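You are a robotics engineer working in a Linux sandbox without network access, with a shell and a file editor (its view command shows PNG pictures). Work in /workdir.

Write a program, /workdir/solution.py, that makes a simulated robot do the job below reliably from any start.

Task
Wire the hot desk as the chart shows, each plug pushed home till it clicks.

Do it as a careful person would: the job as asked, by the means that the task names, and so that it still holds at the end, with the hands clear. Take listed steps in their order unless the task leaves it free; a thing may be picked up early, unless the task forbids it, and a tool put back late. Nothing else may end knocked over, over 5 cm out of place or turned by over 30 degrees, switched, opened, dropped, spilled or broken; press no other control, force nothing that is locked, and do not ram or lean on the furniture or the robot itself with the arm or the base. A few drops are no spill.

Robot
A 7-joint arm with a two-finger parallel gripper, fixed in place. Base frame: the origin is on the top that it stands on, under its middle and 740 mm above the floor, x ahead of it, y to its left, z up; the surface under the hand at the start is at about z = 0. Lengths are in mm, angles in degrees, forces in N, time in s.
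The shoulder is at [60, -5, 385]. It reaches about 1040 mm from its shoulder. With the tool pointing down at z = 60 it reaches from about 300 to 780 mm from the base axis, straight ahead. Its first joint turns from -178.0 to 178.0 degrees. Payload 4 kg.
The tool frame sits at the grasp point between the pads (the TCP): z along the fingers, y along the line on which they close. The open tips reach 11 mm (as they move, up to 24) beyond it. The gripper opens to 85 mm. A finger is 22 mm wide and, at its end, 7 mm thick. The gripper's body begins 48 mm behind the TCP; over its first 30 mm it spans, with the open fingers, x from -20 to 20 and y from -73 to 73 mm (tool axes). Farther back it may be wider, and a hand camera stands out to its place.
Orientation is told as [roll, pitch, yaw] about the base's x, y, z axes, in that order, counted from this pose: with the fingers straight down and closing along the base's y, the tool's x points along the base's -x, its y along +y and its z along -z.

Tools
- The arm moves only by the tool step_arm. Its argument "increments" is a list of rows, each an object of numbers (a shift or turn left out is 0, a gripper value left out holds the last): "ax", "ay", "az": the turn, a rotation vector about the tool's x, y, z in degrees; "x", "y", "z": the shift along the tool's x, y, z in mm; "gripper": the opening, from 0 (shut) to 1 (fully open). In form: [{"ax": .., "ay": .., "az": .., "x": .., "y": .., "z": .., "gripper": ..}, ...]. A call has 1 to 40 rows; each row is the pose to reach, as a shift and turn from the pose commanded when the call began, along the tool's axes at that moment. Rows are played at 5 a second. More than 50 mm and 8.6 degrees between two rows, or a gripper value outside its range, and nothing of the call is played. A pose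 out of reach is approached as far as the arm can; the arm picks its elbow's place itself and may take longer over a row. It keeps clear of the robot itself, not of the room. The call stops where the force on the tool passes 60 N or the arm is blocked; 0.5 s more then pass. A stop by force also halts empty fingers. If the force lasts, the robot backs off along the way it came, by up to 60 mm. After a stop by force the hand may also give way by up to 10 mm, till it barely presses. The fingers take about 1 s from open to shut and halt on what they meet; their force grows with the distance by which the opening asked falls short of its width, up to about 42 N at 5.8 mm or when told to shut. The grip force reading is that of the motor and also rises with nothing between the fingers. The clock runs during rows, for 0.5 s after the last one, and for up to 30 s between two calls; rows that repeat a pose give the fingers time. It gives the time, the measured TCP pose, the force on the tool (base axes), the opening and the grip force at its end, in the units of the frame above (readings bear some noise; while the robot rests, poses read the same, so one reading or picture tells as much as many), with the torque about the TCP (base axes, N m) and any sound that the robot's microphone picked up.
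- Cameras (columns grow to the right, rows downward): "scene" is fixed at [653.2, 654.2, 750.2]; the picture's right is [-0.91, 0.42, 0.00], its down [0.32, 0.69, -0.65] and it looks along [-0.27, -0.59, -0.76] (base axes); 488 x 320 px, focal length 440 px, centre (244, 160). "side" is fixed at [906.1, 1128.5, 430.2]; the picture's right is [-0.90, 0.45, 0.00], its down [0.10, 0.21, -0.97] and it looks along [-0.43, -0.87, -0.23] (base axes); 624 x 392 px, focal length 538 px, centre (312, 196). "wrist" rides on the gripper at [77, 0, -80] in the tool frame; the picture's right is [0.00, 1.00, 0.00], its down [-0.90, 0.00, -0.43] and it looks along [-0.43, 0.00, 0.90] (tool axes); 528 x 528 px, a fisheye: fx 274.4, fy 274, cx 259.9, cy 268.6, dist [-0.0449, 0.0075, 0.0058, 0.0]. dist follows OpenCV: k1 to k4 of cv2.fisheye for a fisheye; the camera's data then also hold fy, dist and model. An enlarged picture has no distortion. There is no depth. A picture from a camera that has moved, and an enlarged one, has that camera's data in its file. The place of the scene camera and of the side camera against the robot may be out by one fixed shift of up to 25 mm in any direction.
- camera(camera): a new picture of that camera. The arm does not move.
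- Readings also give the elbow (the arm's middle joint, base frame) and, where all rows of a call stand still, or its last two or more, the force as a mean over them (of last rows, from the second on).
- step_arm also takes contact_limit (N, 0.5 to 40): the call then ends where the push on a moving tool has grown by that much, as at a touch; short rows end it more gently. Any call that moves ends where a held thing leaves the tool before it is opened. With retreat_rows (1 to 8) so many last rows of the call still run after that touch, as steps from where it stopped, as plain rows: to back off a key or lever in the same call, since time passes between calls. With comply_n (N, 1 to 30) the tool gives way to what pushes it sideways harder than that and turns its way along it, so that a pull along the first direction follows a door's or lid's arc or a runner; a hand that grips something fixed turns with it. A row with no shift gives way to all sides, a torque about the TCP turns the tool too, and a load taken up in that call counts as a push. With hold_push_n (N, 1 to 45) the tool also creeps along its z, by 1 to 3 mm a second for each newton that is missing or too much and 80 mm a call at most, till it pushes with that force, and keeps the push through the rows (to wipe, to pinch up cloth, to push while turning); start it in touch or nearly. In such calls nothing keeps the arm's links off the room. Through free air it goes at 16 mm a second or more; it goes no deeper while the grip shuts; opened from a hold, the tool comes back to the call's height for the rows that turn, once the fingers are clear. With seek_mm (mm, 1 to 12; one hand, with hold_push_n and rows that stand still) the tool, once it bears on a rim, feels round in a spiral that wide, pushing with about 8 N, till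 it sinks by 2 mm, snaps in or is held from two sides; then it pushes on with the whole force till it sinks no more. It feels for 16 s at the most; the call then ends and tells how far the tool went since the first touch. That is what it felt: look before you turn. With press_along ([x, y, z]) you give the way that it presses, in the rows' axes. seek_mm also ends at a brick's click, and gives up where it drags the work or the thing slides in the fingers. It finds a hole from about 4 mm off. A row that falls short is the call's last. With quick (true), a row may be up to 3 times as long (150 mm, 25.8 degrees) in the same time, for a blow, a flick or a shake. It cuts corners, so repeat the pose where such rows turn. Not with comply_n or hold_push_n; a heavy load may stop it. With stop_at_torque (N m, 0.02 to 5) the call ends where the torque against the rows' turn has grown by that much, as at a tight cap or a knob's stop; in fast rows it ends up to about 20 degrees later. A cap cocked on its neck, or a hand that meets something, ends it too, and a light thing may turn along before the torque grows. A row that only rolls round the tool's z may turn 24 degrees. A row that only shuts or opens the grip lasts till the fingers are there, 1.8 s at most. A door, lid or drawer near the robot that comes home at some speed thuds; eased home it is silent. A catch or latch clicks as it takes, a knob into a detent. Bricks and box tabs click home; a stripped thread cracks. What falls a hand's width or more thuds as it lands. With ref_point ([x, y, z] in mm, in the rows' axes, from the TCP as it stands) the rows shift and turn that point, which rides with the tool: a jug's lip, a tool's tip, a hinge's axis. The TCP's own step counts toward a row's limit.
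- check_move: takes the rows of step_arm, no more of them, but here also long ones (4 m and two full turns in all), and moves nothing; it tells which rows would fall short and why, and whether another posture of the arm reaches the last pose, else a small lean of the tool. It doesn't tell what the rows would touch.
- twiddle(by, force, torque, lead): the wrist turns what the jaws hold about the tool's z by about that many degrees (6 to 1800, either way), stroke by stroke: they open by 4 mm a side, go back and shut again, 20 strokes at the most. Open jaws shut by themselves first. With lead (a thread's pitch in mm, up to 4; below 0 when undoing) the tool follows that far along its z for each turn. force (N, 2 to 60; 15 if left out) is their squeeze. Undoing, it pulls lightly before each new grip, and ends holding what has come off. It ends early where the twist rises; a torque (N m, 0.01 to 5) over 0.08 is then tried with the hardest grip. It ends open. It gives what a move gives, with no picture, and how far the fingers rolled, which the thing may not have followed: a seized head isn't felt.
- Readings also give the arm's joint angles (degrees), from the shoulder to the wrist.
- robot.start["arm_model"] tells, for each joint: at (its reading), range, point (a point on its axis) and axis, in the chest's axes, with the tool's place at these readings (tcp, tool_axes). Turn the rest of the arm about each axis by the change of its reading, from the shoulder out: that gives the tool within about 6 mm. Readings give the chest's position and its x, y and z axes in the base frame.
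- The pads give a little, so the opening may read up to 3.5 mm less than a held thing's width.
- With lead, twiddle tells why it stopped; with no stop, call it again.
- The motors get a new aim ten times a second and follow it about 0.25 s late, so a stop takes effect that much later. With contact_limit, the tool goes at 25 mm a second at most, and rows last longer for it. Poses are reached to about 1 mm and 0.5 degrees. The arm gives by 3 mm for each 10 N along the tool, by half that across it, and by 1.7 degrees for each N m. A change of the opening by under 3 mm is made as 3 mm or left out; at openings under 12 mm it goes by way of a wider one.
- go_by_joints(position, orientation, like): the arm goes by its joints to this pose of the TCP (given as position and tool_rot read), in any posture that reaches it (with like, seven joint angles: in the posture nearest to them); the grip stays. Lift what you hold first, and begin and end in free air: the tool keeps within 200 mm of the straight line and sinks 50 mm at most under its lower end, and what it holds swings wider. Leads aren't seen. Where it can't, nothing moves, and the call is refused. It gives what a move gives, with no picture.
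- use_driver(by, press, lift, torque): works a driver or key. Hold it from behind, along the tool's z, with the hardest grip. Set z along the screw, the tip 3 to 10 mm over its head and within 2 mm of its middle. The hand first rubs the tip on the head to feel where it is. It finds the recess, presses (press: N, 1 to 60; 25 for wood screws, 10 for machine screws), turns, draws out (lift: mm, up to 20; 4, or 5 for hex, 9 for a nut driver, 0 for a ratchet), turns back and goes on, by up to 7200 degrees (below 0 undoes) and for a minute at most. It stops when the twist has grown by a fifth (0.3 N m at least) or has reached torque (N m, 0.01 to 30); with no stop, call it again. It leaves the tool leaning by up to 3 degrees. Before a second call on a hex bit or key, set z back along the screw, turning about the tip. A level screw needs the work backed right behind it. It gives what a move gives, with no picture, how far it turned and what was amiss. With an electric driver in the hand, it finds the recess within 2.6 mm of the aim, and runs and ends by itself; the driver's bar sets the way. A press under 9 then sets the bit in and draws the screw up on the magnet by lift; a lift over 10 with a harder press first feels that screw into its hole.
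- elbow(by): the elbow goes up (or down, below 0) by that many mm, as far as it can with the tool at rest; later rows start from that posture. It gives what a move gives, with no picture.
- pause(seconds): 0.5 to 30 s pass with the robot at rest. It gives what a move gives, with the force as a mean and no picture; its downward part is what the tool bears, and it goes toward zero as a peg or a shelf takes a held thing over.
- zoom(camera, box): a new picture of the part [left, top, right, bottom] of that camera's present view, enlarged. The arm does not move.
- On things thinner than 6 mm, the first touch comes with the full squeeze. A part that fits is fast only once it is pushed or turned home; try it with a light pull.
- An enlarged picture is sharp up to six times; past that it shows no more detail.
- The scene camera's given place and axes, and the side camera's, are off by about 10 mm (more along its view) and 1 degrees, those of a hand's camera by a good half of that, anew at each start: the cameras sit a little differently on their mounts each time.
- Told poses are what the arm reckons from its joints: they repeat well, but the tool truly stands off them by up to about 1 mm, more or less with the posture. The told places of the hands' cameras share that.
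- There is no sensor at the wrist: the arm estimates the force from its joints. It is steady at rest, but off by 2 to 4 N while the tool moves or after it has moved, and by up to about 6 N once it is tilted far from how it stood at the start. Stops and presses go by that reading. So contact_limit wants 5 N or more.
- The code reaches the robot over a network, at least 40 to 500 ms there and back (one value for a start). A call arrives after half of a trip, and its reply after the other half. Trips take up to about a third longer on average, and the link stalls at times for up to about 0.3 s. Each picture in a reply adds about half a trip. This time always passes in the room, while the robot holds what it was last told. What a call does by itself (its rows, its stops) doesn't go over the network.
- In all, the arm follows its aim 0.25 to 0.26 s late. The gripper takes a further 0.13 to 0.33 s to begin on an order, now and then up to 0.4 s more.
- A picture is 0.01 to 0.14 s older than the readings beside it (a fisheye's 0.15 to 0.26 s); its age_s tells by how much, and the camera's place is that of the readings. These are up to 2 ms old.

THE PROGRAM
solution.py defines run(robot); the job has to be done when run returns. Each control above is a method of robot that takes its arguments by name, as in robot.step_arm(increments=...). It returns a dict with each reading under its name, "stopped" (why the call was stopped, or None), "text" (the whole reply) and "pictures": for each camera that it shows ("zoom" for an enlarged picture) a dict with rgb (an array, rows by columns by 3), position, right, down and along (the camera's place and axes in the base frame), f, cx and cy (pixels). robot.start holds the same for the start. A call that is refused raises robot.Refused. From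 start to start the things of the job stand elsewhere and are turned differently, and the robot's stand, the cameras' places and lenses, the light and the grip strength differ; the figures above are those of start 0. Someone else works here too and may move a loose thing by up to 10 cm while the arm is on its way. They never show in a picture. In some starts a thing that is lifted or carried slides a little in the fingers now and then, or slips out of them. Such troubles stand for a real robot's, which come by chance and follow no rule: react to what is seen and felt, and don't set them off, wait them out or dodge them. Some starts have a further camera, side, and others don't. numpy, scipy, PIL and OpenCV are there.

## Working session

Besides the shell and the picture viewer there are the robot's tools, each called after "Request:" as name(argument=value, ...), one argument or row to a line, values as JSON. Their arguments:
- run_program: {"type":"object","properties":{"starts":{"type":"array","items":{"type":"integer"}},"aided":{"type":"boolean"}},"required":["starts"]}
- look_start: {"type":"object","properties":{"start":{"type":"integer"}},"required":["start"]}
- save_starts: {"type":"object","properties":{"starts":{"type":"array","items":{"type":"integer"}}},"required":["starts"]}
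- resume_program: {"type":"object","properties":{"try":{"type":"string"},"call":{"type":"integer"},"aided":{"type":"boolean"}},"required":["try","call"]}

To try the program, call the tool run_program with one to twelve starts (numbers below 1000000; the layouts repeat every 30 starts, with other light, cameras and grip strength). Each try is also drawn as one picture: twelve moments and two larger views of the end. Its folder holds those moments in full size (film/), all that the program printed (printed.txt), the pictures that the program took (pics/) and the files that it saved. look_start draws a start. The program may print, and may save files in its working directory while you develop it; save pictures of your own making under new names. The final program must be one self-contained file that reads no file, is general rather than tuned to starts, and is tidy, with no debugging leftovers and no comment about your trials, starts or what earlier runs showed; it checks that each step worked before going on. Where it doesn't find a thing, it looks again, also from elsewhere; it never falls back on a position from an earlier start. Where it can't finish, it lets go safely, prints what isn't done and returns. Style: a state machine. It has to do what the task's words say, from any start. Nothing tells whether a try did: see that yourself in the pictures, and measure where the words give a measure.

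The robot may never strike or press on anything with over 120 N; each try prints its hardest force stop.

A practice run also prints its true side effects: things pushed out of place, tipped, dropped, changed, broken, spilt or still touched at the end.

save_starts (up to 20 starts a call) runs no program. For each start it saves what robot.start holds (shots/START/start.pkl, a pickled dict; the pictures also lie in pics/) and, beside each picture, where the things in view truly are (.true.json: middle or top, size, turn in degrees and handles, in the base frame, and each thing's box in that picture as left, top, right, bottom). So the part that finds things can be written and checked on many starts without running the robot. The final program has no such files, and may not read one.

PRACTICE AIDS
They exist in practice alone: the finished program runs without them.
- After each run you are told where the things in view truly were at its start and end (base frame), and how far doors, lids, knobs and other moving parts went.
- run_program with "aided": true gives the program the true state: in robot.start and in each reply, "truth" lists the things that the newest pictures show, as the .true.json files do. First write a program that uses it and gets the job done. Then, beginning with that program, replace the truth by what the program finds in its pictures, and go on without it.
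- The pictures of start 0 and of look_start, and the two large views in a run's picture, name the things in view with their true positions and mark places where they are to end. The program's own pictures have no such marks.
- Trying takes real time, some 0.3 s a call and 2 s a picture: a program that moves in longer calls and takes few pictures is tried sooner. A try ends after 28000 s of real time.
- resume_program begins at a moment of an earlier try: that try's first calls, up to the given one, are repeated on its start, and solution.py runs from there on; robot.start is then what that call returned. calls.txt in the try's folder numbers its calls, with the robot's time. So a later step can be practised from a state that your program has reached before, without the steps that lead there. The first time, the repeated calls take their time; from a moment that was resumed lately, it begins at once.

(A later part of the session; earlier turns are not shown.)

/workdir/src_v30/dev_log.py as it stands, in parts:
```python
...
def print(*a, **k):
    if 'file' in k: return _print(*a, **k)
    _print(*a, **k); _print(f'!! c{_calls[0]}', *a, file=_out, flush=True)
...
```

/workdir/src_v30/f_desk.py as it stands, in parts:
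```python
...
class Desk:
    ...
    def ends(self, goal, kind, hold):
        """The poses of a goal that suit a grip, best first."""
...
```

```bash
cd /workdir && sed -n 1,330p src/g_job.py
```

```text
# ------------------------------------------------------------------ the state machine

MOST_SETBACKS = 30
MOST_PICKS = 70
PATIENCE = 6       # how many picks a lead gets for one click before it is laid out anew
HANGING = 440.0    # from this height a lead hangs clear of the desk


class Job:
    """Each state is a method that does one step, checks it and returns the next state."""

    def __init__(self, robot):
        self.arm = Arm(robot)
        self.room = self.arm.room
        self.row = self.desk = None
        self.setbacks = 0
        self.picks = dict.fromkeys(CHART, 0)   # for each lead, since its last click
        self.pressed = set()     # the sockets whose plugs were given a second push
        self.heeded = 0          # how many of the sounds heard have been dealt with
        self.taken = 0           # how many had been heard when the plug in hand was taken
        self.plug = None         # the plug being worked on
        self.planners = ()       # the kinds of plan that may be made for it
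        self.plan = None
        self.views = []          # the close pictures of it
        self.hold = None         # its pose in the tool's frame while it is held
        self.end = None          # where it is being carried

    def run(self):
        state = self.find_devices
        while state and self.setbacks < MOST_SETBACKS + 5:
            snapshot(self, state)  # DEV
            try:
                state = state()
            except (Setback, self.arm.robot.Refused, ValueError) as trouble:
                print(f"{state.__name__}: {trouble}")
                trace(trouble)  # DEV
                self.setbacks += 1
                state = self.recover
        if state:
            self.arm.fingers(30)
        missing = [f"{colour} lead at {socket}" for colour, ends in CHART.items()
                   for socket in ends if self.desk is None or socket not in self.desk.home]
        print("Not done: " + ", ".join(missing) if missing else "All plugs are home.")

    # ---- finding the sockets

    def find_devices(self):
        """Look down on the desk from several places until the row of sockets shows."""
        arm, views, score = self.arm, [], 0
        arm.move(shifted(arm.pose, max(0, 400 - arm.pose[2, 3]) * UP), mm=40)
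        arm.fingers(30)
        for direction, top in ((22, 22), (40, 130), (0, 270), (-25, 0), (65, 65)):
            target = 540 * level(direction)
            if arm.try_aim(target, [UP, UP - 0.2 * level(direction)], 520, 20,
                           top + np.arange(-30, 31, 15)):
                views += [arm.zoom(target + side * arm.pose[:3, 1], 270) for side in (-170, 170)]
                score, self.row = find_row(views)
                log('row', score, self.row[:3, 3], bearing(self.row[:3, 0]), arm.joints)  # DEV
                if score > 0.8 and not self.setbacks:
                    break
        if score < 0.55:
            raise Setback("the sockets are not in sight")
        self.room.furnish(self.row)
        return self.measure_sockets

    def measure_sockets(self):
        """Sight the sockets from many sides, which also calibrates the camera's mount."""
        arm, sightings = self.arm, []
        looks = [(150, (0, -0.25, 1), 90), (380, (0, -0.6, 1), 90), (380, (-0.3, -0.1, 1), 0),
                 (150, (0.2, -0.2, 1), 180), (280, (0, -0.3, 1), 270), (80, (0, -0.6, 1), 45),
                 (420, (0.2, -0.3, 1), 180), (300, (0, -0.9, 1), 270)]
        for look, (along, outward, top) in enumerate(looks):
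            row = self.row
            headings = bearing(row[:3, 0]) + top + np.arange(-30, 31, 15)
            if not arm.try_aim(place_in(row, (along, 0, 35)), [row[:3, :3] @ outward], 320, 14,
                               headings):
                continue
            for middle, radius in ((82, 110), (325, 105), (490, 60)):
                if abs(middle - along) < 220:
                    view = arm.zoom(place_in(row, (middle, 0, 35)), radius)
                    sightings += sight_sockets(view, row, look, 21)
            if len(sightings) > 3:
                arm.drift, arm.mount_error, self.row, misses = adjust(sightings, row)
                sightings = [s for s, miss in zip(sightings, misses) if miss < 1.5]
        log('drift', arm.drift, 'looks', len({s[1] for s in sightings}), 'n', len(sightings), len({s[0] for s in sightings}), 'miss', round(np.median(misses), 2), round(max(misses), 2), 'row', self.row[:3, 3], round(bearing(self.row[:3, 0]), 2))  # DEV
        if len({s[0] for s in sightings}) < len(PORTS) - 2 or len({s[1] for s in sightings}) < 4:
            raise Setback("the sockets do not show well enough")
        self.room.furnish(self.row)
        self.desk = Desk(self.room, self.row)
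        return self.survey

    # ---- choosing a plug

    def plan_view(self, view, plane, xs, ys):
        """Likeness maps of a lattice before the stand, less what the hand and the devices hide."""
        points = lattice(plane, xs, ys)
        valid = clear_of_hand(view, points) & ~self.room.hidden(view.eye, plane, xs, ys)
        valid &= points[..., 0] > 100
        if valid.mean() < 0.02:
            return dict.fromkeys(CHART, np.zeros(valid.shape, np.float32))
        return likeness_maps(view.colours(points), 1 / (xs[1] - xs[0]), valid)

    def spot_on_desk(self, view):
        """The plugs that seem to lie on the desk in a picture, each with a score."""
        desk, plane, xs, ys = self.desk, self.row @ pose((0, 0, 9)), DESK_ALONG, DESK_ACROSS
        maps, spots = self.plan_view(view, plane, xs, ys), []
        for colour in CHART:
            desk.maps[colour] = np.maximum(desk.maps[colour], maps[colour])
            for score, x, y, heading in spot_plugs(maps[colour], kind_of(colour)):
                T = plane @ pose((xs[x], ys[y], 0), turn([0, 0, heading]))
                plug = Plug(colour, T, clutter=clutter_round(maps, colour, x, y, heading))
                spots.append((score - 0.08 * desk.tries_at(T), plug))
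        return spots

    def survey(self):
        """Find the plugs that lie on the desk, from more places if some do not show."""
        arm, desk, row = self.arm, self.desk, self.row
        if len(desk.home) == 2 * len(CHART) or arm.heard("pop", self.heeded):
            return self.verify
        desk.maps, desk.loose = dict.fromkeys(CHART, 0), []
        lengthwise = bearing(desk.front) + np.array([0, 20, -20, 180, 160, 200])
        outwards = [UP + k * row[:3, 0] for k in (0, -0.2, 0.2, -0.4)]
        spots, looks = [], 0
        for above, targets, radius in ((290, (70, 290, 510), 200), (520, (520,), 260),
                                       (80, (80,), 260), (300, (300,), 260)):
            if not arm.try_aim(place_in(row, (above, -180, 0)), outwards, 480, 22,
                               lengthwise if len(targets) > 1 else range(0, 360, 20)):
                continue
            looks += 1
            for along in targets:
                spots += self.spot_on_desk(arm.zoom(place_in(row, (along, -180, 0)), radius))
            if desk.sort_out(spots) > 0.78:
                break
        for plug in desk.loose: log('  spot', plug.colour, desk.in_row(plug.pose)[:2, 3].round(), round(bearing(desk.in_row(plug.pose)[:3, 0])), round(float(plug.clutter), 2))  # DEV
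        if not looks:
            raise Setback("the desk cannot be looked at")
        for colour in CHART:
            seen = len(desk.lying(colour))
            if seen < desk.missing(colour) and (self.picks[colour] or not seen):
                log('  astray', colour)  # DEV
                self.picks[colour] += PATIENCE if looks > 1 else 2
        return self.choose

    def begin(self, plug, planner):
        """Take up a plug if the planner finds a way."""
        self.plug, self.planners, self.plan = plug, (planner,), planner(plug)
        if not self.plan: log('  no plan', planner.__name__, plug.colour, self.desk.in_row(plug.pose)[:2, 3].round(), round(bearing(self.desk.in_row(plug.pose)[:3, 0])))  # DEV
        return self.plan is not None

    def begin_hoist(self, colour):
        return any(self.begin(plug, self.desk.hoist_plan) for plug in self.desk.handles(colour))

    def choose(self):
        """Pick the plug to deal with next, and the way to deal with it."""
        desk = self.desk
        if len(desk.tries) >= MOST_PICKS:
            return self.finish
        for colour in filter(desk.open_sockets, CHART):
            if any(self.begin(plug, desk.aside_plan) for plug in desk.blockers(colour)):
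                return self.inspect
            if self.picks[colour] >= PATIENCE and self.begin_hoist(colour):
                return self.inspect
        options = [(desk.difficulty(plug) + extra, means, plug)
                   for plug in [*desk.standing.values(), *desk.loose] if desk.goals(plug)
                   for means, extra in (("direct", 0), ("detour", 0.9), ("any", 2.5))]
        for _, means, plug in sorted(options, key=lambda option: option[0]):
            self.plug = plug
            if desk.tries_at(plug.pose) % 3 == 2 and desk.drag_way(plug):
                return self.drag
            if means != "any":
                if self.begin(plug, desk.direct_plan if means == "direct" else desk.detour_plan):
                    self.planners = (desk.direct_plan, desk.detour_plan)
                    return self.inspect
            elif desk.drag_way(plug):
                return self.drag
            elif self.begin_hoist(plug.colour):
                return self.inspect
        raise Setback("no plug can be taken to its socket")

    def count_try(self):
        self.desk.tries.append(self.plug.pose[:3, 3])
        self.picks[self.plug.colour] += 1

    def drag(self):
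        """Press the shut fingers on a plug that they cannot get round, and draw it out."""
        arm = self.arm
        way, tool, pull = self.desk.drag_way(self.plug)
        self.count_try()
        arm.fingers(0)
        arm.travel(way[:1])
        arm.follow(way)
        arm.settle(shifted(tool, 20 * UP))
        arm.move(shifted(tool, -4 * UP), mm=1.5, contact_limit=5)
        log('  drag touch', self.plug.colour, tip_height(arm.pose), arm.force)  # DEV
        arm.move(shifted(arm.pose, -1.5 * UP))
        arm.move(shifted(arm.pose, pull), mm=5, contact_limit=15)
        log('  dragged', tip_height(arm.pose), arm.force, arm.stopped)  # DEV
        arm.move(shifted(arm.pose, 40 * UP), contact_limit=15)
        arm.fingers(30)
        return self.survey

    # ---- taking a plug

    def inspect_standing(self):
        arm, desk, plug = self.arm, self.desk, self.plug
        mouth = desk.sockets[plug.socket]
        slants = np.roll((0, -0.5, 0.5, -1), 1 - desk.tries_at(plug.pose))
        arm.aim(plug.pose[:3, 3], [desk.front + UP + k * self.row[:3, 0] for k in slants], 230, 10,
                near=self.plan.postures[0])
        self.views = [arm.zoom(plug.pose[:3, 3], 40)]
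        found, share = fit_standing(self.views, plug.colour, plug.pose, mouth,
                                    (0, 3, 6), (0, 9, -9, 18, -18), 0.06)
        if share > 0.5:
            plug.pose = shifted(found, max(0, -desk.rise(found, plug.socket)) * UP)
        elif self.shows_empty(self.views[0], plug.socket) or desk.tries_at(plug.pose) > 3:
            desk.empty(plug.socket)
        return share

    def inspect_lying(self):
        arm, plug, near = self.arm, self.plug, self.plan.postures[0]
        ahead = plug.pose[:3, 0]
        arm.aim(plug.pose[:3, 3], [UP - k * ahead for k in (0.15, 0.4, -0.2, 0.7)], 250, 10,
                near=near)
        view = arm.zoom(plug.pose[:3, 3], 55)
        plane, span = pose((*plug.pose[:2, 3], 9)), np.arange(-75.0, 76)
        spots = spot_plugs(self.plan_view(view, plane, span, span)[plug.colour], plug.kind)
        if not spots:
            raise Setback(f"the {plug.colour} plug is no longer there")
        _, x, y, heading = min(spots, key=lambda spot: np.hypot(span[spot[1]], span[spot[2]]))
        plug.pose = plane @ pose((span[x], span[y], -2), turn([0, 0, heading]))
        ahead, side = plug.pose[:3, :2].T
        side = side if side @ self.desk.front > 0 else -side
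        arm.aim(plug.pose[:3, 3], [UP + j * side - k * ahead for k in (0.15, 0.6)
                                   for j in (0.55, -0.55)], 250, 10, near=near)
        self.views = [view, arm.zoom(plug.pose[:3, 3], 40)]
        plug.pose, share = fit_lying(self.views, plug.colour, plug.pose)
        plane = frame((*plug.pose[:2, 3], 5), plug.pose[:3, 0] * (1, 1, 0), UP)
        plug.space = free_widths(self.plan_view(view, plane, SPAN, SPAN), plug.kind)
        return share

    def inspect_cord(self):
        arm, plug = self.arm, self.plug
        arm.aim(plug.pose[:3, 3], [UP + k * plug.pose[:3, 0] for k in (0, 0.3, -0.3, 0.6, -0.6)],
                250, 10, near=self.plan.postures[0])
        plane, span = pose(plug.pose[:3, 3]), np.arange(-45.0, 46)
        maps = self.plan_view(arm.zoom(plane[:3, 3], 60), plane, span, span)
        score, x, y, heading = min(spot_cord(maps[plug.colour]), default=(0, 0, 0, 0),
                                   key=lambda spot: np.hypot(span[spot[1]], span[spot[2]]))
        plug.pose = plane @ pose((span[x], span[y], 0), turn([0, 0, heading]))
        return score

    def inspect(self):
        """Measure the plug from near by, and see how much room the fingers have."""
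        plug = self.plug
        self.count_try()
        share = (self.inspect_cord() if plug.kind is CORD else
                 self.inspect_standing() if plug.socket else self.inspect_lying())
        log('  inspect', plug.colour, plug.socket or '', round(share, 2), self.desk.in_row(plug.pose)[:3, 3], round(bearing(self.desk.in_row(plug.pose)[:3, 0])), np.degrees(np.arcsin(plug.pose[2, :2])), np.round(plug.space, 1).tolist())  # DEV
        dump('inspect', self.views, plug.colour, plug.pose)  # DEV
        if share <= 0.5:
            raise Setback(f"the {plug.colour} plug does not show clearly")
        self.plan = next(filter(None, (planner(plug) for planner in self.planners)), None)
        if self.plan is None:
            if self.desk.drag_way(plug):
                return self.drag
            raise Setback(f"the {plug.colour} plug cannot be taken as it lies")
        log('  plan', self.plan.goal[1:] if self.plan.goal else 'HOIST', self.row[:3, :3].T @ self.plan.grasp.tool[:3, 2])  # DEV
        return self.take

    def last_look(self):
        """Where the plug is, as seen with the fingers just before it."""
        arm, plug = self.arm, self.plug
        arm.rest()
        view = arm.zoom(plug.pose[:3, 3], 35)
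        if plug.socket:
            found, share = fit_plug(self.views + [view], plug.colour, plug.pose,
                                    (2, 1, 1, 3, 5, 5), mouth=self.desk.sockets[plug.socket])
        else:
            narrow = upright_face(plug.pose)[1]
            spread = (3, 0.1, 3, 0.3, 3, 0.1) if narrow else (3, 3, 0.1, 0.3, 0.1, 3)
            found, share = fit_plug([view], plug.colour, plug.pose, spread)
        log('  last look', round(share, 2), (inverse(plug.pose) @ found)[:3, 3], turn_vector((inverse(plug.pose) @ found)[:3, :3]))  # DEV
        dump('last', [view], plug.colour, found)  # DEV
        if share < 0.45:
            raise Setback(f"the {plug.colour} plug has moved")
        return found

    def take(self):
        """Bring the fingers round the plug, shut them and lift it."""
        arm, plug, grasp = self.arm, self.plug, self.plan.grasp
        arm.fingers(grasp.opening)
        arm.travel(self.plan.postures[:1])
        arm.follow(self.plan.postures)
        arm.settle(plug.approach(grasp.tool))
        found = shifted(plug.pose, -UP) if plug.kind is CORD else self.last_look()
        tool = shifted(grasp.tool, found[:3, 3] - plug.pose[:3, 3])
        plug.pose = found
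        if not arm.move(tool, contact_limit=10):
            self.desk.bumps.append(plug.pose[:3, 3])
            raise Setback(f"the fingers met something beside the {plug.colour} plug")
        if not plug.socket and 8 < abs(np.degrees(np.arcsin(plug.pose[2, 1]))) < 82: arm.rest(); dump('before', [arm.zoom(plug.pose[:3, 3], 36)], plug.colour, plug.pose)  # DEV
        arm.grip()
        if not plug.socket and 8 < abs(np.degrees(np.arcsin(plug.pose[2, 1]))) < 82: arm.rest(); dump('after', [arm.zoom(plug.pose[:3, 3], 36)], plug.colour, plug.pose); log('  shut', _n[0], arm.opening)  # DEV
        least = 1.5 if plug.kind is CORD else plug.kind.body[2] - 1.5
        if plug.kind is CORD: log('  cord opening', arm.opening, tip_height(arm.pose))  # DEV
        if not least < arm.opening < np.hypot(*plug.kind.body[1:]) + 1:
            log('  opening', arm.opening)  # DEV
            if 3 < arm.opening < 8 and not plug.socket:
                self.draw_cord_aside()
            raise Setback(f"the fingers did not close on the {plug.colour} plug alone")
        hold, self.taken = held_pose(plug.pose, arm.pose), len(arm.sounds)
        if (plug.socket and self.plan.goal and self.plan.goal.socket == plug.socket
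                and self.desk.rise(plug.pose, plug.socket) < plug.kind.nose[0] - 4):
            self.hold, self.end = hold, plug.pose
            self.pressed.add(plug.socket)
            return self.push_home
        if not arm.move(plug.lifted(arm.pose), contact_limit=25):
            if arm.opening > plug.kind.body[2] - 3 and "left the tool" not in str(arm.stopped):
                arm.move(tool, contact_limit=10)
            raise Setback(f"the {plug.colour} plug does not come up")
        self.hold = hold
        self.desk.empty(plug.socket)
        if self.plan.goal is None:
            return self.hoist
        self.check_hold()
        return self.carry

    def draw_cord_aside(self):
        """The fingers have caught a cord that loops over the plug: pull it gently aside."""
        arm = self.arm
```

```bash
cd /workdir && sed -n 330,545p src/g_job.py
```

```text
        arm = self.arm
        T = shifted(arm.pose, 60 * self.desk.front + 25 * UP)
        poses = chain([arm.pose, T])
        if joint_path(poses, self.room, arm.joints)[1] is not None:
            arm.move(T, contact_limit=7)

    def holding(self):
        return self.hold is not None and self.arm.opening > self.plug.kind.body[2] - 3

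    def check_hold(self):
        """See that the plug is still in the fingers, and allow for any slide or roll."""
        arm, colour = self.arm, self.plug.colour
        arm.rest()
        if not self.holding():
            raise Setback(f"the {colour} plug has slipped out")
        view = arm.zoom(place_in(arm.pose @ self.hold, (4, 0, 0)), 36)
        slid, roll, share = fit_held(view, colour, self.hold, arm.opening)
        log('  hold', round(arm.opening, 1), round(share, 2), round(slid, 1), round(roll), true_hold(arm.pose @ self.hold, colour))  # DEV
        dump('hold', [view], colour, view.hand @ self.hold @ pose((slid, 0, 0), turn([roll, 0, 0])))  # DEV
        self.hold = self.hold @ pose((slid * (abs(slid) > 1.2), 0, 0),
                                     turn([roll * (abs(roll) > 3), 0, 0]))
        if self.plan.goal.socket and (share < 0.4 or abs(slid) > 7):
            raise Setback(f"the {colour} plug has shifted far in the fingers")
        return roll

    def plan_carry(self, goal):
        """The postures that take the held plug to above a goal, or None."""
        arm = self.arm
        way = self.desk.carry_plan(self.plug, self.hold, goal, [arm.pose], arm.joints)
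        if way:
            self.plan, self.end = self.plan._replace(goal=goal), way[0]
        return way and way[3]

    def carry(self):
        """Take the plug to above its goal."""
        others = self.desk.goals(self.plug) if self.plan.goal.socket else []
        for goal in [self.plan.goal, *others]:
            way = self.plan_carry(goal)
            if way is not None:
                self.arm.follow(way)
                return self.insert if goal.socket else self.lay_down
        raise Setback(f"no free way for the {self.plug.colour} plug")

    # ---- putting a plug down

    def hoist(self):
        """Lift the held plug until its lead hangs free, and lay the lead out on the open desk."""
        arm, desk, plug = self.arm, self.desk, self.plug
        self.picks[plug.colour] = 0
        desk.hoists[plug.colour] += 1
        x, y, _ = desk.in_row(arm.pose)[:3, 3]
        arm.hover(place_in(self.row, (np.clip(x, 80, 520), np.clip(y, -200, -110), HANGING)))
        for socket in CHART[plug.colour]:
            desk.standing.pop(socket, None)
        for goal in desk.lane_ends(plug.colour):
            for end in desk.ends(goal, plug.kind, self.hold):
                tool = end @ inverse(self.hold)
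                descent = chain([shifted(tool, 130 * UP), shifted(tool, 50 * UP), tool])
                joints = joint_path(descent, self.room)[1]
                if joints is not None and self.room.hand_clearance(descent, 30.0, False).min() > 5:
                    behind = end[:3, 3] - 280 * goal.poses[0][:3, 0]
                    arm.hover(np.array([*behind[:2], HANGING]), joints[0])
                    arm.travel(joints[:1])
                    arm.follow(joints[:-2])
                    self.plan, self.end = self.plan._replace(goal=goal), end
                    return self.lay_down
        raise Setback(f"no place to lay the {plug.colour} lead")

    def put_back(self):
        """Find a place on the desk for the held plug."""
        arm, desk = self.arm, self.desk
        arm.move(shifted(arm.pose, max(0, 90 - tip_height(arm.pose)) * UP), contact_limit=25)
        held = Plug(self.plug.colour, arm.pose @ self.hold)
        for goal in [*islice(desk.better_places(held), 8),
                     *desk.places(held, range(0, 360, 45))[:60]]:
            if self.plan_carry(goal) is not None:
                return self.carry
        self.plan = self.plan._replace(goal=desk.lane_ends(held.colour)[0])
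        return self.hoist

    def lay_down(self):
        """Lower the held plug until it rests, to take it anew."""
        self.arm.move(shifted(self.end, -2 * UP) @ inverse(self.hold), contact_limit=8)
        return self.release

    def withdraw(self):
        """Draw the open fingers back from their work, then away from the sockets and up."""
        arm, start = self.arm, self.arm.pose
        outs = (110, 50, 0) if self.desk.in_row(start)[1, 3] > -25 else (0,)
        least = min(self.room.hand_clearance(start, arm.opening) - 1, 2)
        for out, (back, up) in product(outs, ((50, 0), (25, 25), (0, 40))):
            clear = backed(start, back, up)
            for T in ways_out(shifted(clear, out * self.desk.front), CORD_HEIGHT):
                poses = chain([start, clear, T])
                if self.room.hand_clearance(poses, arm.opening).min() <= least:
                    continue
                if joint_path(poses, self.room, arm.joints)[1] is not None:
                    arm.ease_to(clear)
                    arm.ease_to(T)
                    return
        log('  retreat')  # DEV
        arm.retreat()

    def release(self):
        """Let go and get clear."""
        if self.plan.goal.socket: log('  eased', self.arm.force, round(self.depth(), 1))  # DEV
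        self.arm.fingers(self.arm.opening + RELEASE)
        if self.plan.goal.socket: log('  eased, open', self.arm.force, round(self.depth(), 1))  # DEV
        self.hold = None
        self.withdraw()
        self.desk.loose = []
        return self.choose if self.desk.standing else self.survey

    # ---- plugging in

    def depth(self):
        """How deep the held plug's tip is in its socket, by the arm's readings."""
        rise = self.desk.rise(self.arm.pose @ self.hold, self.plan.goal.socket)
        return self.plug.kind.nose[0] - rise

    def press(self, T, force, **options):
        """Go to a pose while pushing straight down."""
        self.arm.play(between(self.arm.pose, T, 20, 4) + [T] * 7, hold_push_n=force,
                      press_along=(-self.arm.pose[2, :3]).tolist(), **options)

    def is_in(self):
        """Whether the nose is in the hole: it lies deep, or it sinks under a firmer push."""
        depth = self.depth()
        if depth > 0.33 * self.plug.kind.nose[0]:
            return True
        self.press(self.arm.pose, 15)
        log('  firm', round(self.depth(), 1))  # DEV
        return self.depth() > max(depth + 1.2, 2.0)

    def insert(self):
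        """Lower the plug with a light push, and feel round if its nose lands on the rim."""
        arm, plug, (_, socket, final) = self.arm, self.plug, self.plan.goal
        for aside in (0, 3, -3):
            start = self.end @ pose((0, 0, aside))
            if not arm.move(shifted(start, 12 * UP) @ inverse(self.hold), contact_limit=15):
                raise Setback(f"something is in the way above {socket}")
            if abs(self.check_hold()) > 15:
                return self.carry
            arm.move(start @ inverse(self.hold), contact_limit=8)
            aimed = arm.pose
            self.press(aimed, 9)
            log('  light', socket, round(self.depth(), 1), (inverse(self.end) @ arm.pose @ self.hold)[1:3, 3])  # DEV
            if self.is_in():
                self.press(shifted(arm.pose, (arm.pose - aimed)[:3, 3] * (1, 1, 0)), 9)
                return self.push_home if final else self.park
            self.press(arm.pose, 9, seek_mm=5)
            log('  seek', round(self.depth(), 1), (inverse(self.end) @ arm.pose @ self.hold)[1:3, 3], str(arm.stopped)[17:170])  # DEV
            wandered = (arm.pose - aimed)[:3, 3] * (1, 1, 0)
            if np.linalg.norm(wandered) > 5:
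                self.press(shifted(arm.pose, -wandered), 9)
                log('  back', round(self.depth(), 1), (inverse(self.end) @ arm.pose @ self.hold)[1:3, 3])  # DEV
            if self.is_in():
                return self.push_home if final else self.park
            arm.move(shifted(arm.pose, 8 * UP), contact_limit=30)
        raise Setback(f"the {plug.colour} plug does not find {socket}")

    def park(self):
        """Leave the plug standing in the socket, short of its latch, to take it anew."""
        arm, socket = self.arm, self.plan.goal.socket
        for force in (12, 14):
            if self.depth() < 0.6 * self.plug.kind.nose[0]:
                self.press(arm.pose, force)
        self.press(arm.pose, 5)
        log('  parked', round(self.depth(), 1))  # DEV
        self.desk.standing[socket] = Plug(self.plug.colour, arm.pose @ self.hold, socket)
        return self.release

    def stays_home(self):
        """Follow a click through, then ease off step by step; tells whether the plug stays down."""
        depth, heard = self.depth(), len(self.arm.sounds)
        if depth < self.plug.kind.nose[0] - 0.5:
            self.press(self.arm.pose, 26)
            log('  follow', round(depth, 1), round(self.depth(), 1))  # DEV
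        for force in (20, 12, 6):
            self.press(self.arm.pose, force)
        return self.depth() > depth - 4 and not self.arm.heard("pop", heard)

    def push_home(self):
        """Push the plug in upright until it clicks; if it sticks, rock it to and fro."""
        arm, plug, socket = self.arm, self.plug, self.plan.goal.socket
        pivot = pose(self.desk.sockets[socket], arm.pose[:3, :3])
        from_pivot = inverse(pivot) @ arm.pose
        lean = leaning(arm.pose @ self.hold)
        upright = pose(pivot[:3, 3], turn(-lean) @ pivot[:3, :3])
        if (np.linalg.norm(lean) > 5
                and self.room.hand_clearance(upright @ from_pivot, arm.opening) > -2):
            pivot = upright
            log('  uprighting', lean)  # DEV
        for force, angle in [(16, 0), (22, 0), (25, 0), (25, 3), (25, -3), (25, 6), (25, -6),
                             (31, 0), (31, 3), (31, -3)]:
            T = pivot @ pose(axes=turn([0, angle, 0])) @ from_pivot
            T[2, 3] = arm.pose[2, 3]
            if angle and self.room.hand_clearance(T, arm.opening) < -2:
                continue
            self.press(T, force)
            if force > 16: log('  push', socket, force, angle, round(self.depth(), 1), arm.sounds[self.taken:], (inverse(self.end) @ arm.pose @ self.hold)[1:3, 3])  # DEV
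            clicked_before = plug.socket == socket and force > 22
            if arm.heard("snap", self.taken) or clicked_before and self.depth() > plug.kind.nose[0]:
                if self.stays_home():
                    self.desk.fill(socket, plug.colour, self.end)
                    self.picks[plug.colour] = 0
                    return self.release
                log('  came out', self.depth(), arm.force)  # DEV
                self.taken = len(arm.sounds)
            if not self.holding() or self.depth() > plug.kind.nose[0] + 4:
                break
        raise Setback(f"the {plug.colour} plug does not click into {socket}")

    # ---- checking the work

    def shows_empty(self, view, socket):
```

```bash
cd /workdir && python3 - <<'E'
import cv2,numpy as np,glob,re,json
s=447
calls=[l.split() for l in open(f'runs/053_start{s}/calls.txt')]
picts=[(int(c[0]),float(c[1]),c[3]) for c in calls if c[0].isdigit() and c[3] in('camera','zoom')]
fs=sorted(glob.glob(f'runs/053_start{s}/pics/*_zoom.png'),key=lambda f:int(f.split('/')[-1].split('_')[0]))
sel=[(p,f) for p,f in zip(picts,fs) if 3280<p[1]<4100]
print(len(sel))
ims=[]
for p,f in sel:
    im=cv2.imread(f); h,w=im.shape[:2]; k=180/max(h,w)
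    im=cv2.resize(im,None,fx=k,fy=k,interpolation=cv2.INTER_AREA)
    im=np.clip(255*(im/255.)**0.7,0,255).astype(np.uint8)
    c=np.zeros((180,180,3),np.uint8); c[:im.shape[0],:im.shape[1]]=im[:180,:180]
    cv2.putText(c,f'c{p[0]} {p[1]:.0f}s',(2,14),0,.5,(0,255,255),1); ims.append(c)
ims=ims[:77]
while len(ims)%11: ims.append(np.zeros((180,180,3),np.uint8))
cv2.imwrite('v/ends.png',np.vstack([np.hstack(ims[i:i+11]) for i in range(0,len(ims),11)]))
E
```

```text
86
```

View /workdir/v/ends.png

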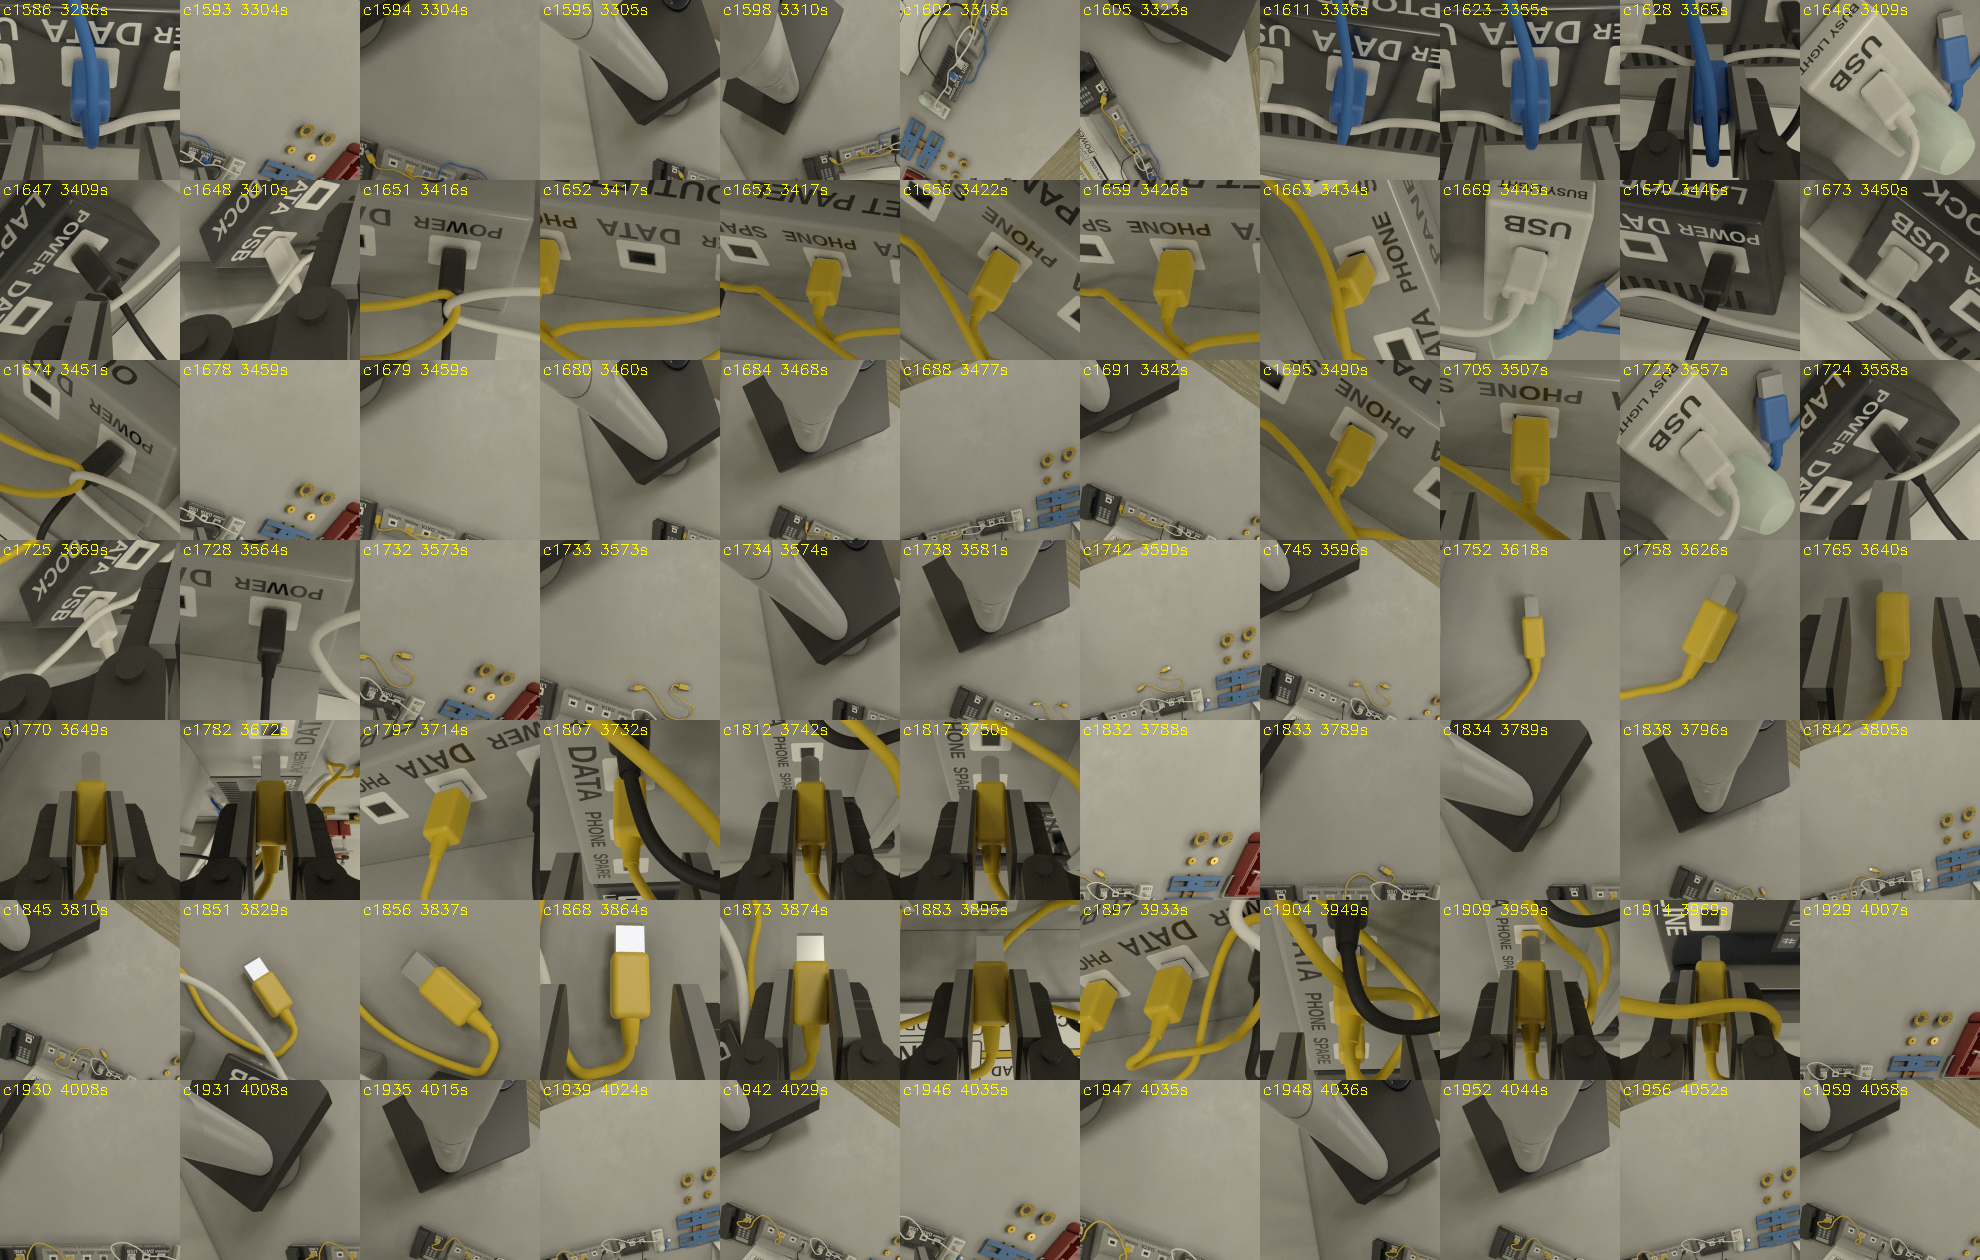

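```bash
cd /workdir && cp solution.py /workdir/final_v30.py && awk '($1>=1622 && $1<=1647)||($1>=1704&&$1<=1724)' runs/053_start447/calls.txt | tr '\n' ';'; echo; sed -n 1,215p src/f_desk.py
```

```text
1622 3354.5 s pause;1623 3354.7 s zoom;1624 3357.6 s step_arm;1625 3361.1 s step_arm;1626 3363.9 s step_arm;1627 3365.2 s pause;1628 3365.4 s zoom;1629 3367.8 s go_by_joints;1630 3371.8 s go_by_joints;1631 3373.3 s go_by_joints;1632 3375.4 s go_by_joints;1633 3377.5 s go_by_joints;1634 3379.4 s go_by_joints;1635 3381.2 s go_by_joints;1636 3384.2 s step_arm;1637 3386.5 s step_arm;1638 3389.4 s step_arm;1639 3394.9 s step_arm;1640 3396.2 s go_by_joints;1641 3397.7 s go_by_joints;1642 3401.4 s go_by_joints;1643 3405.2 s go_by_joints;1644 3407.0 s go_by_joints;1645 3408.3 s pause;1646 3408.6 s zoom;1647 3409.3 s zoom;1704 3506.4 s pause;1705 3506.7 s zoom;1706 3509.5 s step_arm;1707 3513.1 s step_arm;1708 3515.8 s step_arm;1709 3518.6 s go_by_joints;1710 3520.2 s go_by_joints;1711 3524.2 s go_by_joints;1712 3527.6 s go_by_joints;1713 3531.8 s go_by_joints;1714 3535.9 s go_by_joints;1715 3537.5 s go_by_joints;1716 3540.5 s step_arm;1717 3542.6 s step_arm;1718 3545.6 s step_arm;1719 3550.4 s step_arm;1720 3553.0 s go_by_joints;1721 3555.4 s go_by_joints;1722 3556.8 s pause;1723 3557.0 s zoom;1724 3557.8 s zoom;
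# ------------------------------------------------------------------ what is known about the desk

# The part of the desk where leads are looked for, in the row's frame.
DESK_ALONG, DESK_ACROSS = np.arange(-150.0, 780), np.arange(-470.0, -26)
LANES = (-110, -150, -190, -240)   # where leads may be laid down


def count_near(T, places):
    return sum(np.linalg.norm(T[:3, 3] - place) < 20 for place in places)


def is_under(colour, socket):
    """Whether a socket lies between the two that a lead joins."""
    first, second = sorted(PORTS[end].along for end in CHART[colour])
    return first < PORTS[socket].along < second


class Plug:
    """A plug that lies on the desk or is in a socket."""

    def __init__(self, colour, T, socket=None, clutter=0.0, kind=None):
        self.colour, self.kind, self.pose = colour, kind or kind_of(colour), T
        self.socket, self.clutter = socket, clutter
        self.space = ((20.0, 20.0), (20.0, 20.0))

    def approach(self, tool):
        """Where the fingers stand just before they take the plug."""
        return backed(tool, 45, 0) if self.socket else backed(tool, 20, 25)

    def lifted(self, tool):
        return backed(tool, 0, 45) if self.socket else backed(tool, 8, 32)


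class Desk:
    """Where the sockets and the plugs are, and the plans that follow from that."""

    def __init__(self, room, row):
        self.room, self.row, self.front = room, row, -row[:3, 1]
        self.sockets = {name: place_in(row, (port.along, 0, port.height))
                        for name, port in PORTS.items()}
        self.home = {}           # the plugs that have clicked in, by socket
        self.standing = {}       # the plugs that stand in sockets without being home, by socket
        self.loose = []          # the plugs last seen lying on the desk
        self.maps = None         # the last survey's likeness maps
        self.tries = []          # the places where the hand has gone for a plug
        self.bumps = []          # the places of the plugs beside which the fingers met something
        self.hoists = dict.fromkeys(CHART, 0)   # how often each lead has been laid out anew
        self.good_places = {}    # whether a plug laid at a place could be taken to its socket

    def in_row(self, T):
        return inverse(self.row) @ T

    def tries_at(self, T):
        return count_near(T, self.tries)

    def lying(self, colour):
        return [plug for plug in self.loose if plug.colour == colour]

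    def clutter_at(self, colour, x, y, heading):
        return clutter_round(self.maps, colour, x - DESK_ALONG[0], y - DESK_ACROSS[0], heading)

    def sort_out(self, spots):
        """Keep the likeliest of the (score, plug) spots as the loose plugs; the lowest score."""
        self.loose, scores = [], []
        for score, plug in sorted(spots, key=lambda spot: -spot[0]):
            same = [other.pose[:3, 3] for other in self.lying(plug.colour)]
            anchor = self.anchor(plug.colour)
            span = 0 if anchor is None else np.linalg.norm(plug.pose[:3, 3] - anchor)
            if (score > 0.5 and len(same) < self.missing(plug.colour) and span < CORD_LENGTH
                    and not count_near(plug.pose, same)):
                self.loose.append(plug)
                scores.append(score)
        return min(scores, default=1) * (len(scores) == sum(map(self.missing, CHART)))

    # ---- the sockets

    def seat(self, socket, depth, roll=0):
        """The pose of a plug whose tip is so deep in a socket."""
        kind = KINDS[PORTS[socket].kind]
        height = kind.body[0] / 2 + kind.nose[0] - depth
        return rolled(frame(self.sockets[socket] + height * UP, -UP, self.front), roll)

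    def rise(self, T, socket):
        """How far a plug at this pose is from being fully in."""
        return T[2, 3] - self.sockets[socket][2] - KINDS[PORTS[socket].kind].body[0] / 2

    def fill(self, socket, colour, T):
        seated = shifted(T, -self.rise(T, socket) * UP)
        self.standing.pop(socket, None)
        self.home[socket] = Plug(colour, seated, socket)
        self.room.add(socket, seated, (-14, 13), (-8, 8), (-7, 7))

    def empty(self, socket):
        self.home.pop(socket, None)
        self.standing.pop(socket, None)
        self.room.remove(socket)

    def open_sockets(self, colour):
        return [socket for socket in CHART[colour] if socket not in self.home]

    def missing(self, colour):
        """How many of a lead's plugs are in no socket."""
        standing = sum(plug.colour == colour for plug in self.standing.values())
        return len(self.open_sockets(colour)) - standing

    def anchor(self, colour):
        """Where the lead is held fast, if one of its plugs is home."""
        filled = [socket for socket in CHART[colour] if socket in self.home]
        return self.sockets[filled[0]] + 40 * UP if filled else None

    def within_reach(self, socket):
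        """Whether a plug taken from the desk can go into this socket without a change of grip."""
        return postures(self.seat(socket, 0) @ grip_pose(55, 5), self.room)[1].min() < 0.9

    def awkward_sockets(self, colour):
        """The lead's open sockets that need a change of grip; they are filled first."""
        return [socket for socket in self.open_sockets(colour) if not self.within_reach(socket)]

    def parking_sockets(self, colour):
        """The free sockets in which a plug of this lead could stand while the grip is changed."""
        kind = PORTS[CHART[colour][0]].kind
        return [s for s, port in PORTS.items() if port.kind == kind and self.within_reach(s)
                and s not in self.home and s not in self.standing]

    def wanted(self, colour):
        """For each other lead that needs a change of grip, the sockets that would do for it."""
        return [self.parking_sockets(other) for other in CHART
                if other != colour and self.awkward_sockets(other)]

    # ---- where a plug may go

    def socket_goal(self, socket, final=True):
        rolls = range(0, 360, 30) if PORTS[socket].kind == "barrel" else (0, 180)
        return Goal([self.seat(socket, -HOVER, roll) for roll in rolls], socket, final)

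    def drawback(self, plug, socket):
        """How much speaks against taking a lead's first plug to this socket.

        The lead should not double back, and should draw its other plug along, but not up
        against the devices or onto another lead.
        """
        along = PORTS[socket].along
        outward = along - np.mean([PORTS[end].along for end in CHART[plug.colour]])
        score = float(outward * self.in_row(plug.pose)[0, 0] < 0)
        for other in self.lying(plug.colour):
            if gap(other.pose, plug.pose)[0] > 150:
                x, y, _ = self.in_row(other.pose)[:3, 3]
                span = np.hypot(x - along, y)
                left = min(1, CORD_SPAN / span)
                score += (max(0, 90 + y * left) / 27) ** 2 + max(0, 330 - span) / 300
                score += 12 * max(self.clutter_at(plug.colour, along + part * (x - along), part * y,
                                                  bearing((x - along, y)))
                                  for part in np.linspace(left, (1 + left) / 2, 3))
        return score

    def goals(self, plug):
        """Where to take a plug, best first: its socket, or one where the grip can be changed."""
        ends, awkward = self.open_sockets(plug.colour), self.awkward_sockets(plug.colour)
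        if plug.socket in ends and not awkward:
            ends = [plug.socket]
        elif plug.socket:
            ends = [plug.socket] if plug.socket in awkward else awkward[:1] or ends
        elif awkward:
            free = sorted(self.parking_sockets(plug.colour),
                          key=lambda s: abs(PORTS[s].along - PORTS[awkward[0]].along))
            return [self.socket_goal(socket, final=False) for socket in free]
        else:
            ends.sort(key=lambda s: self.drawback(plug, s))
        return [self.socket_goal(s) for s in ends if [s] not in self.wanted(plug.colour)
                and (s == plug.socket or s not in self.standing)]

    def place(self, x, y, heading):
        return Goal([self.row @ pose((x, y, 6), turn([0, 0, heading]))], None, False)

    def bend(self, plug):
        """By what angle its cord turns a lying plug from pointing away from the lead's socket."""
        anchor = self.anchor(plug.colour)
        if anchor is None or plug.pose[2, 3] > 20:
            return 0.0
        bend = wrap(bearing(plug.pose[:3, 0]) - bearing(plug.pose[:3, 3] - anchor))
        return 10 * round(np.clip(bend, -60, 60) / 10)

    def places(self, plug, headings):
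        """Free places on the desk for a plug, with one of these headings; the nearest first.

        If the lead is held fast, its plug stays put only when the cord is not strained.
        """
        now = bearing(self.in_row(plug.pose)[:3, 0])
        anchor = self.anchor(plug.colour)
        spots = [(*spot, 0) for spot in product(range(40, 600, 40), LANES, headings)]
        if anchor is not None:
            foot, bend = place_in(inverse(self.row), anchor), self.bend(plug)
            spots = [(*(foot + radius * level(way))[:2], way + bend / 2 + forced,
                      (290 - radius) / 60 + abs(forced) / 8)
                     for radius in (230, 260, 290) for way in range(-155, -20, 13)
                     for forced in (0, 25, -25)]
        places = []
        for x, y, heading, strain in spots:
            goal = self.place(x, y, heading)
            distance = gap(goal.poses[0], plug.pose)[0]
            if distance > 35 and -50 < x < 700:
                places.append((distance / 100 + abs(wrap(heading - now)) / 60 + strain
                               + 20 * self.clutter_at(plug.colour, x, y, heading), goal))
        return [goal for _, goal in sorted(places, key=lambda place: place[0])]

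    def is_good_place(self, plug, goal, sway):
        """Whether a plug could be taken to its socket from a place, where it has swayed round."""
        T = rolled(goal.poses[0] @ pose(axes=turn([0, 0, sway])), 90 * upright_face(plug.pose)[1])
        laid = Plug(plug.colour, resting(T, plug.kind))
        key = (plug.colour, *self.home, *self.standing, *laid.pose[:3].ravel().round(1))
        if key not in self.good_places:
            self.good_places[key] = bool(self.direct_plan(laid))
        return self.good_places[key]

    def better_places(self, plug):
```

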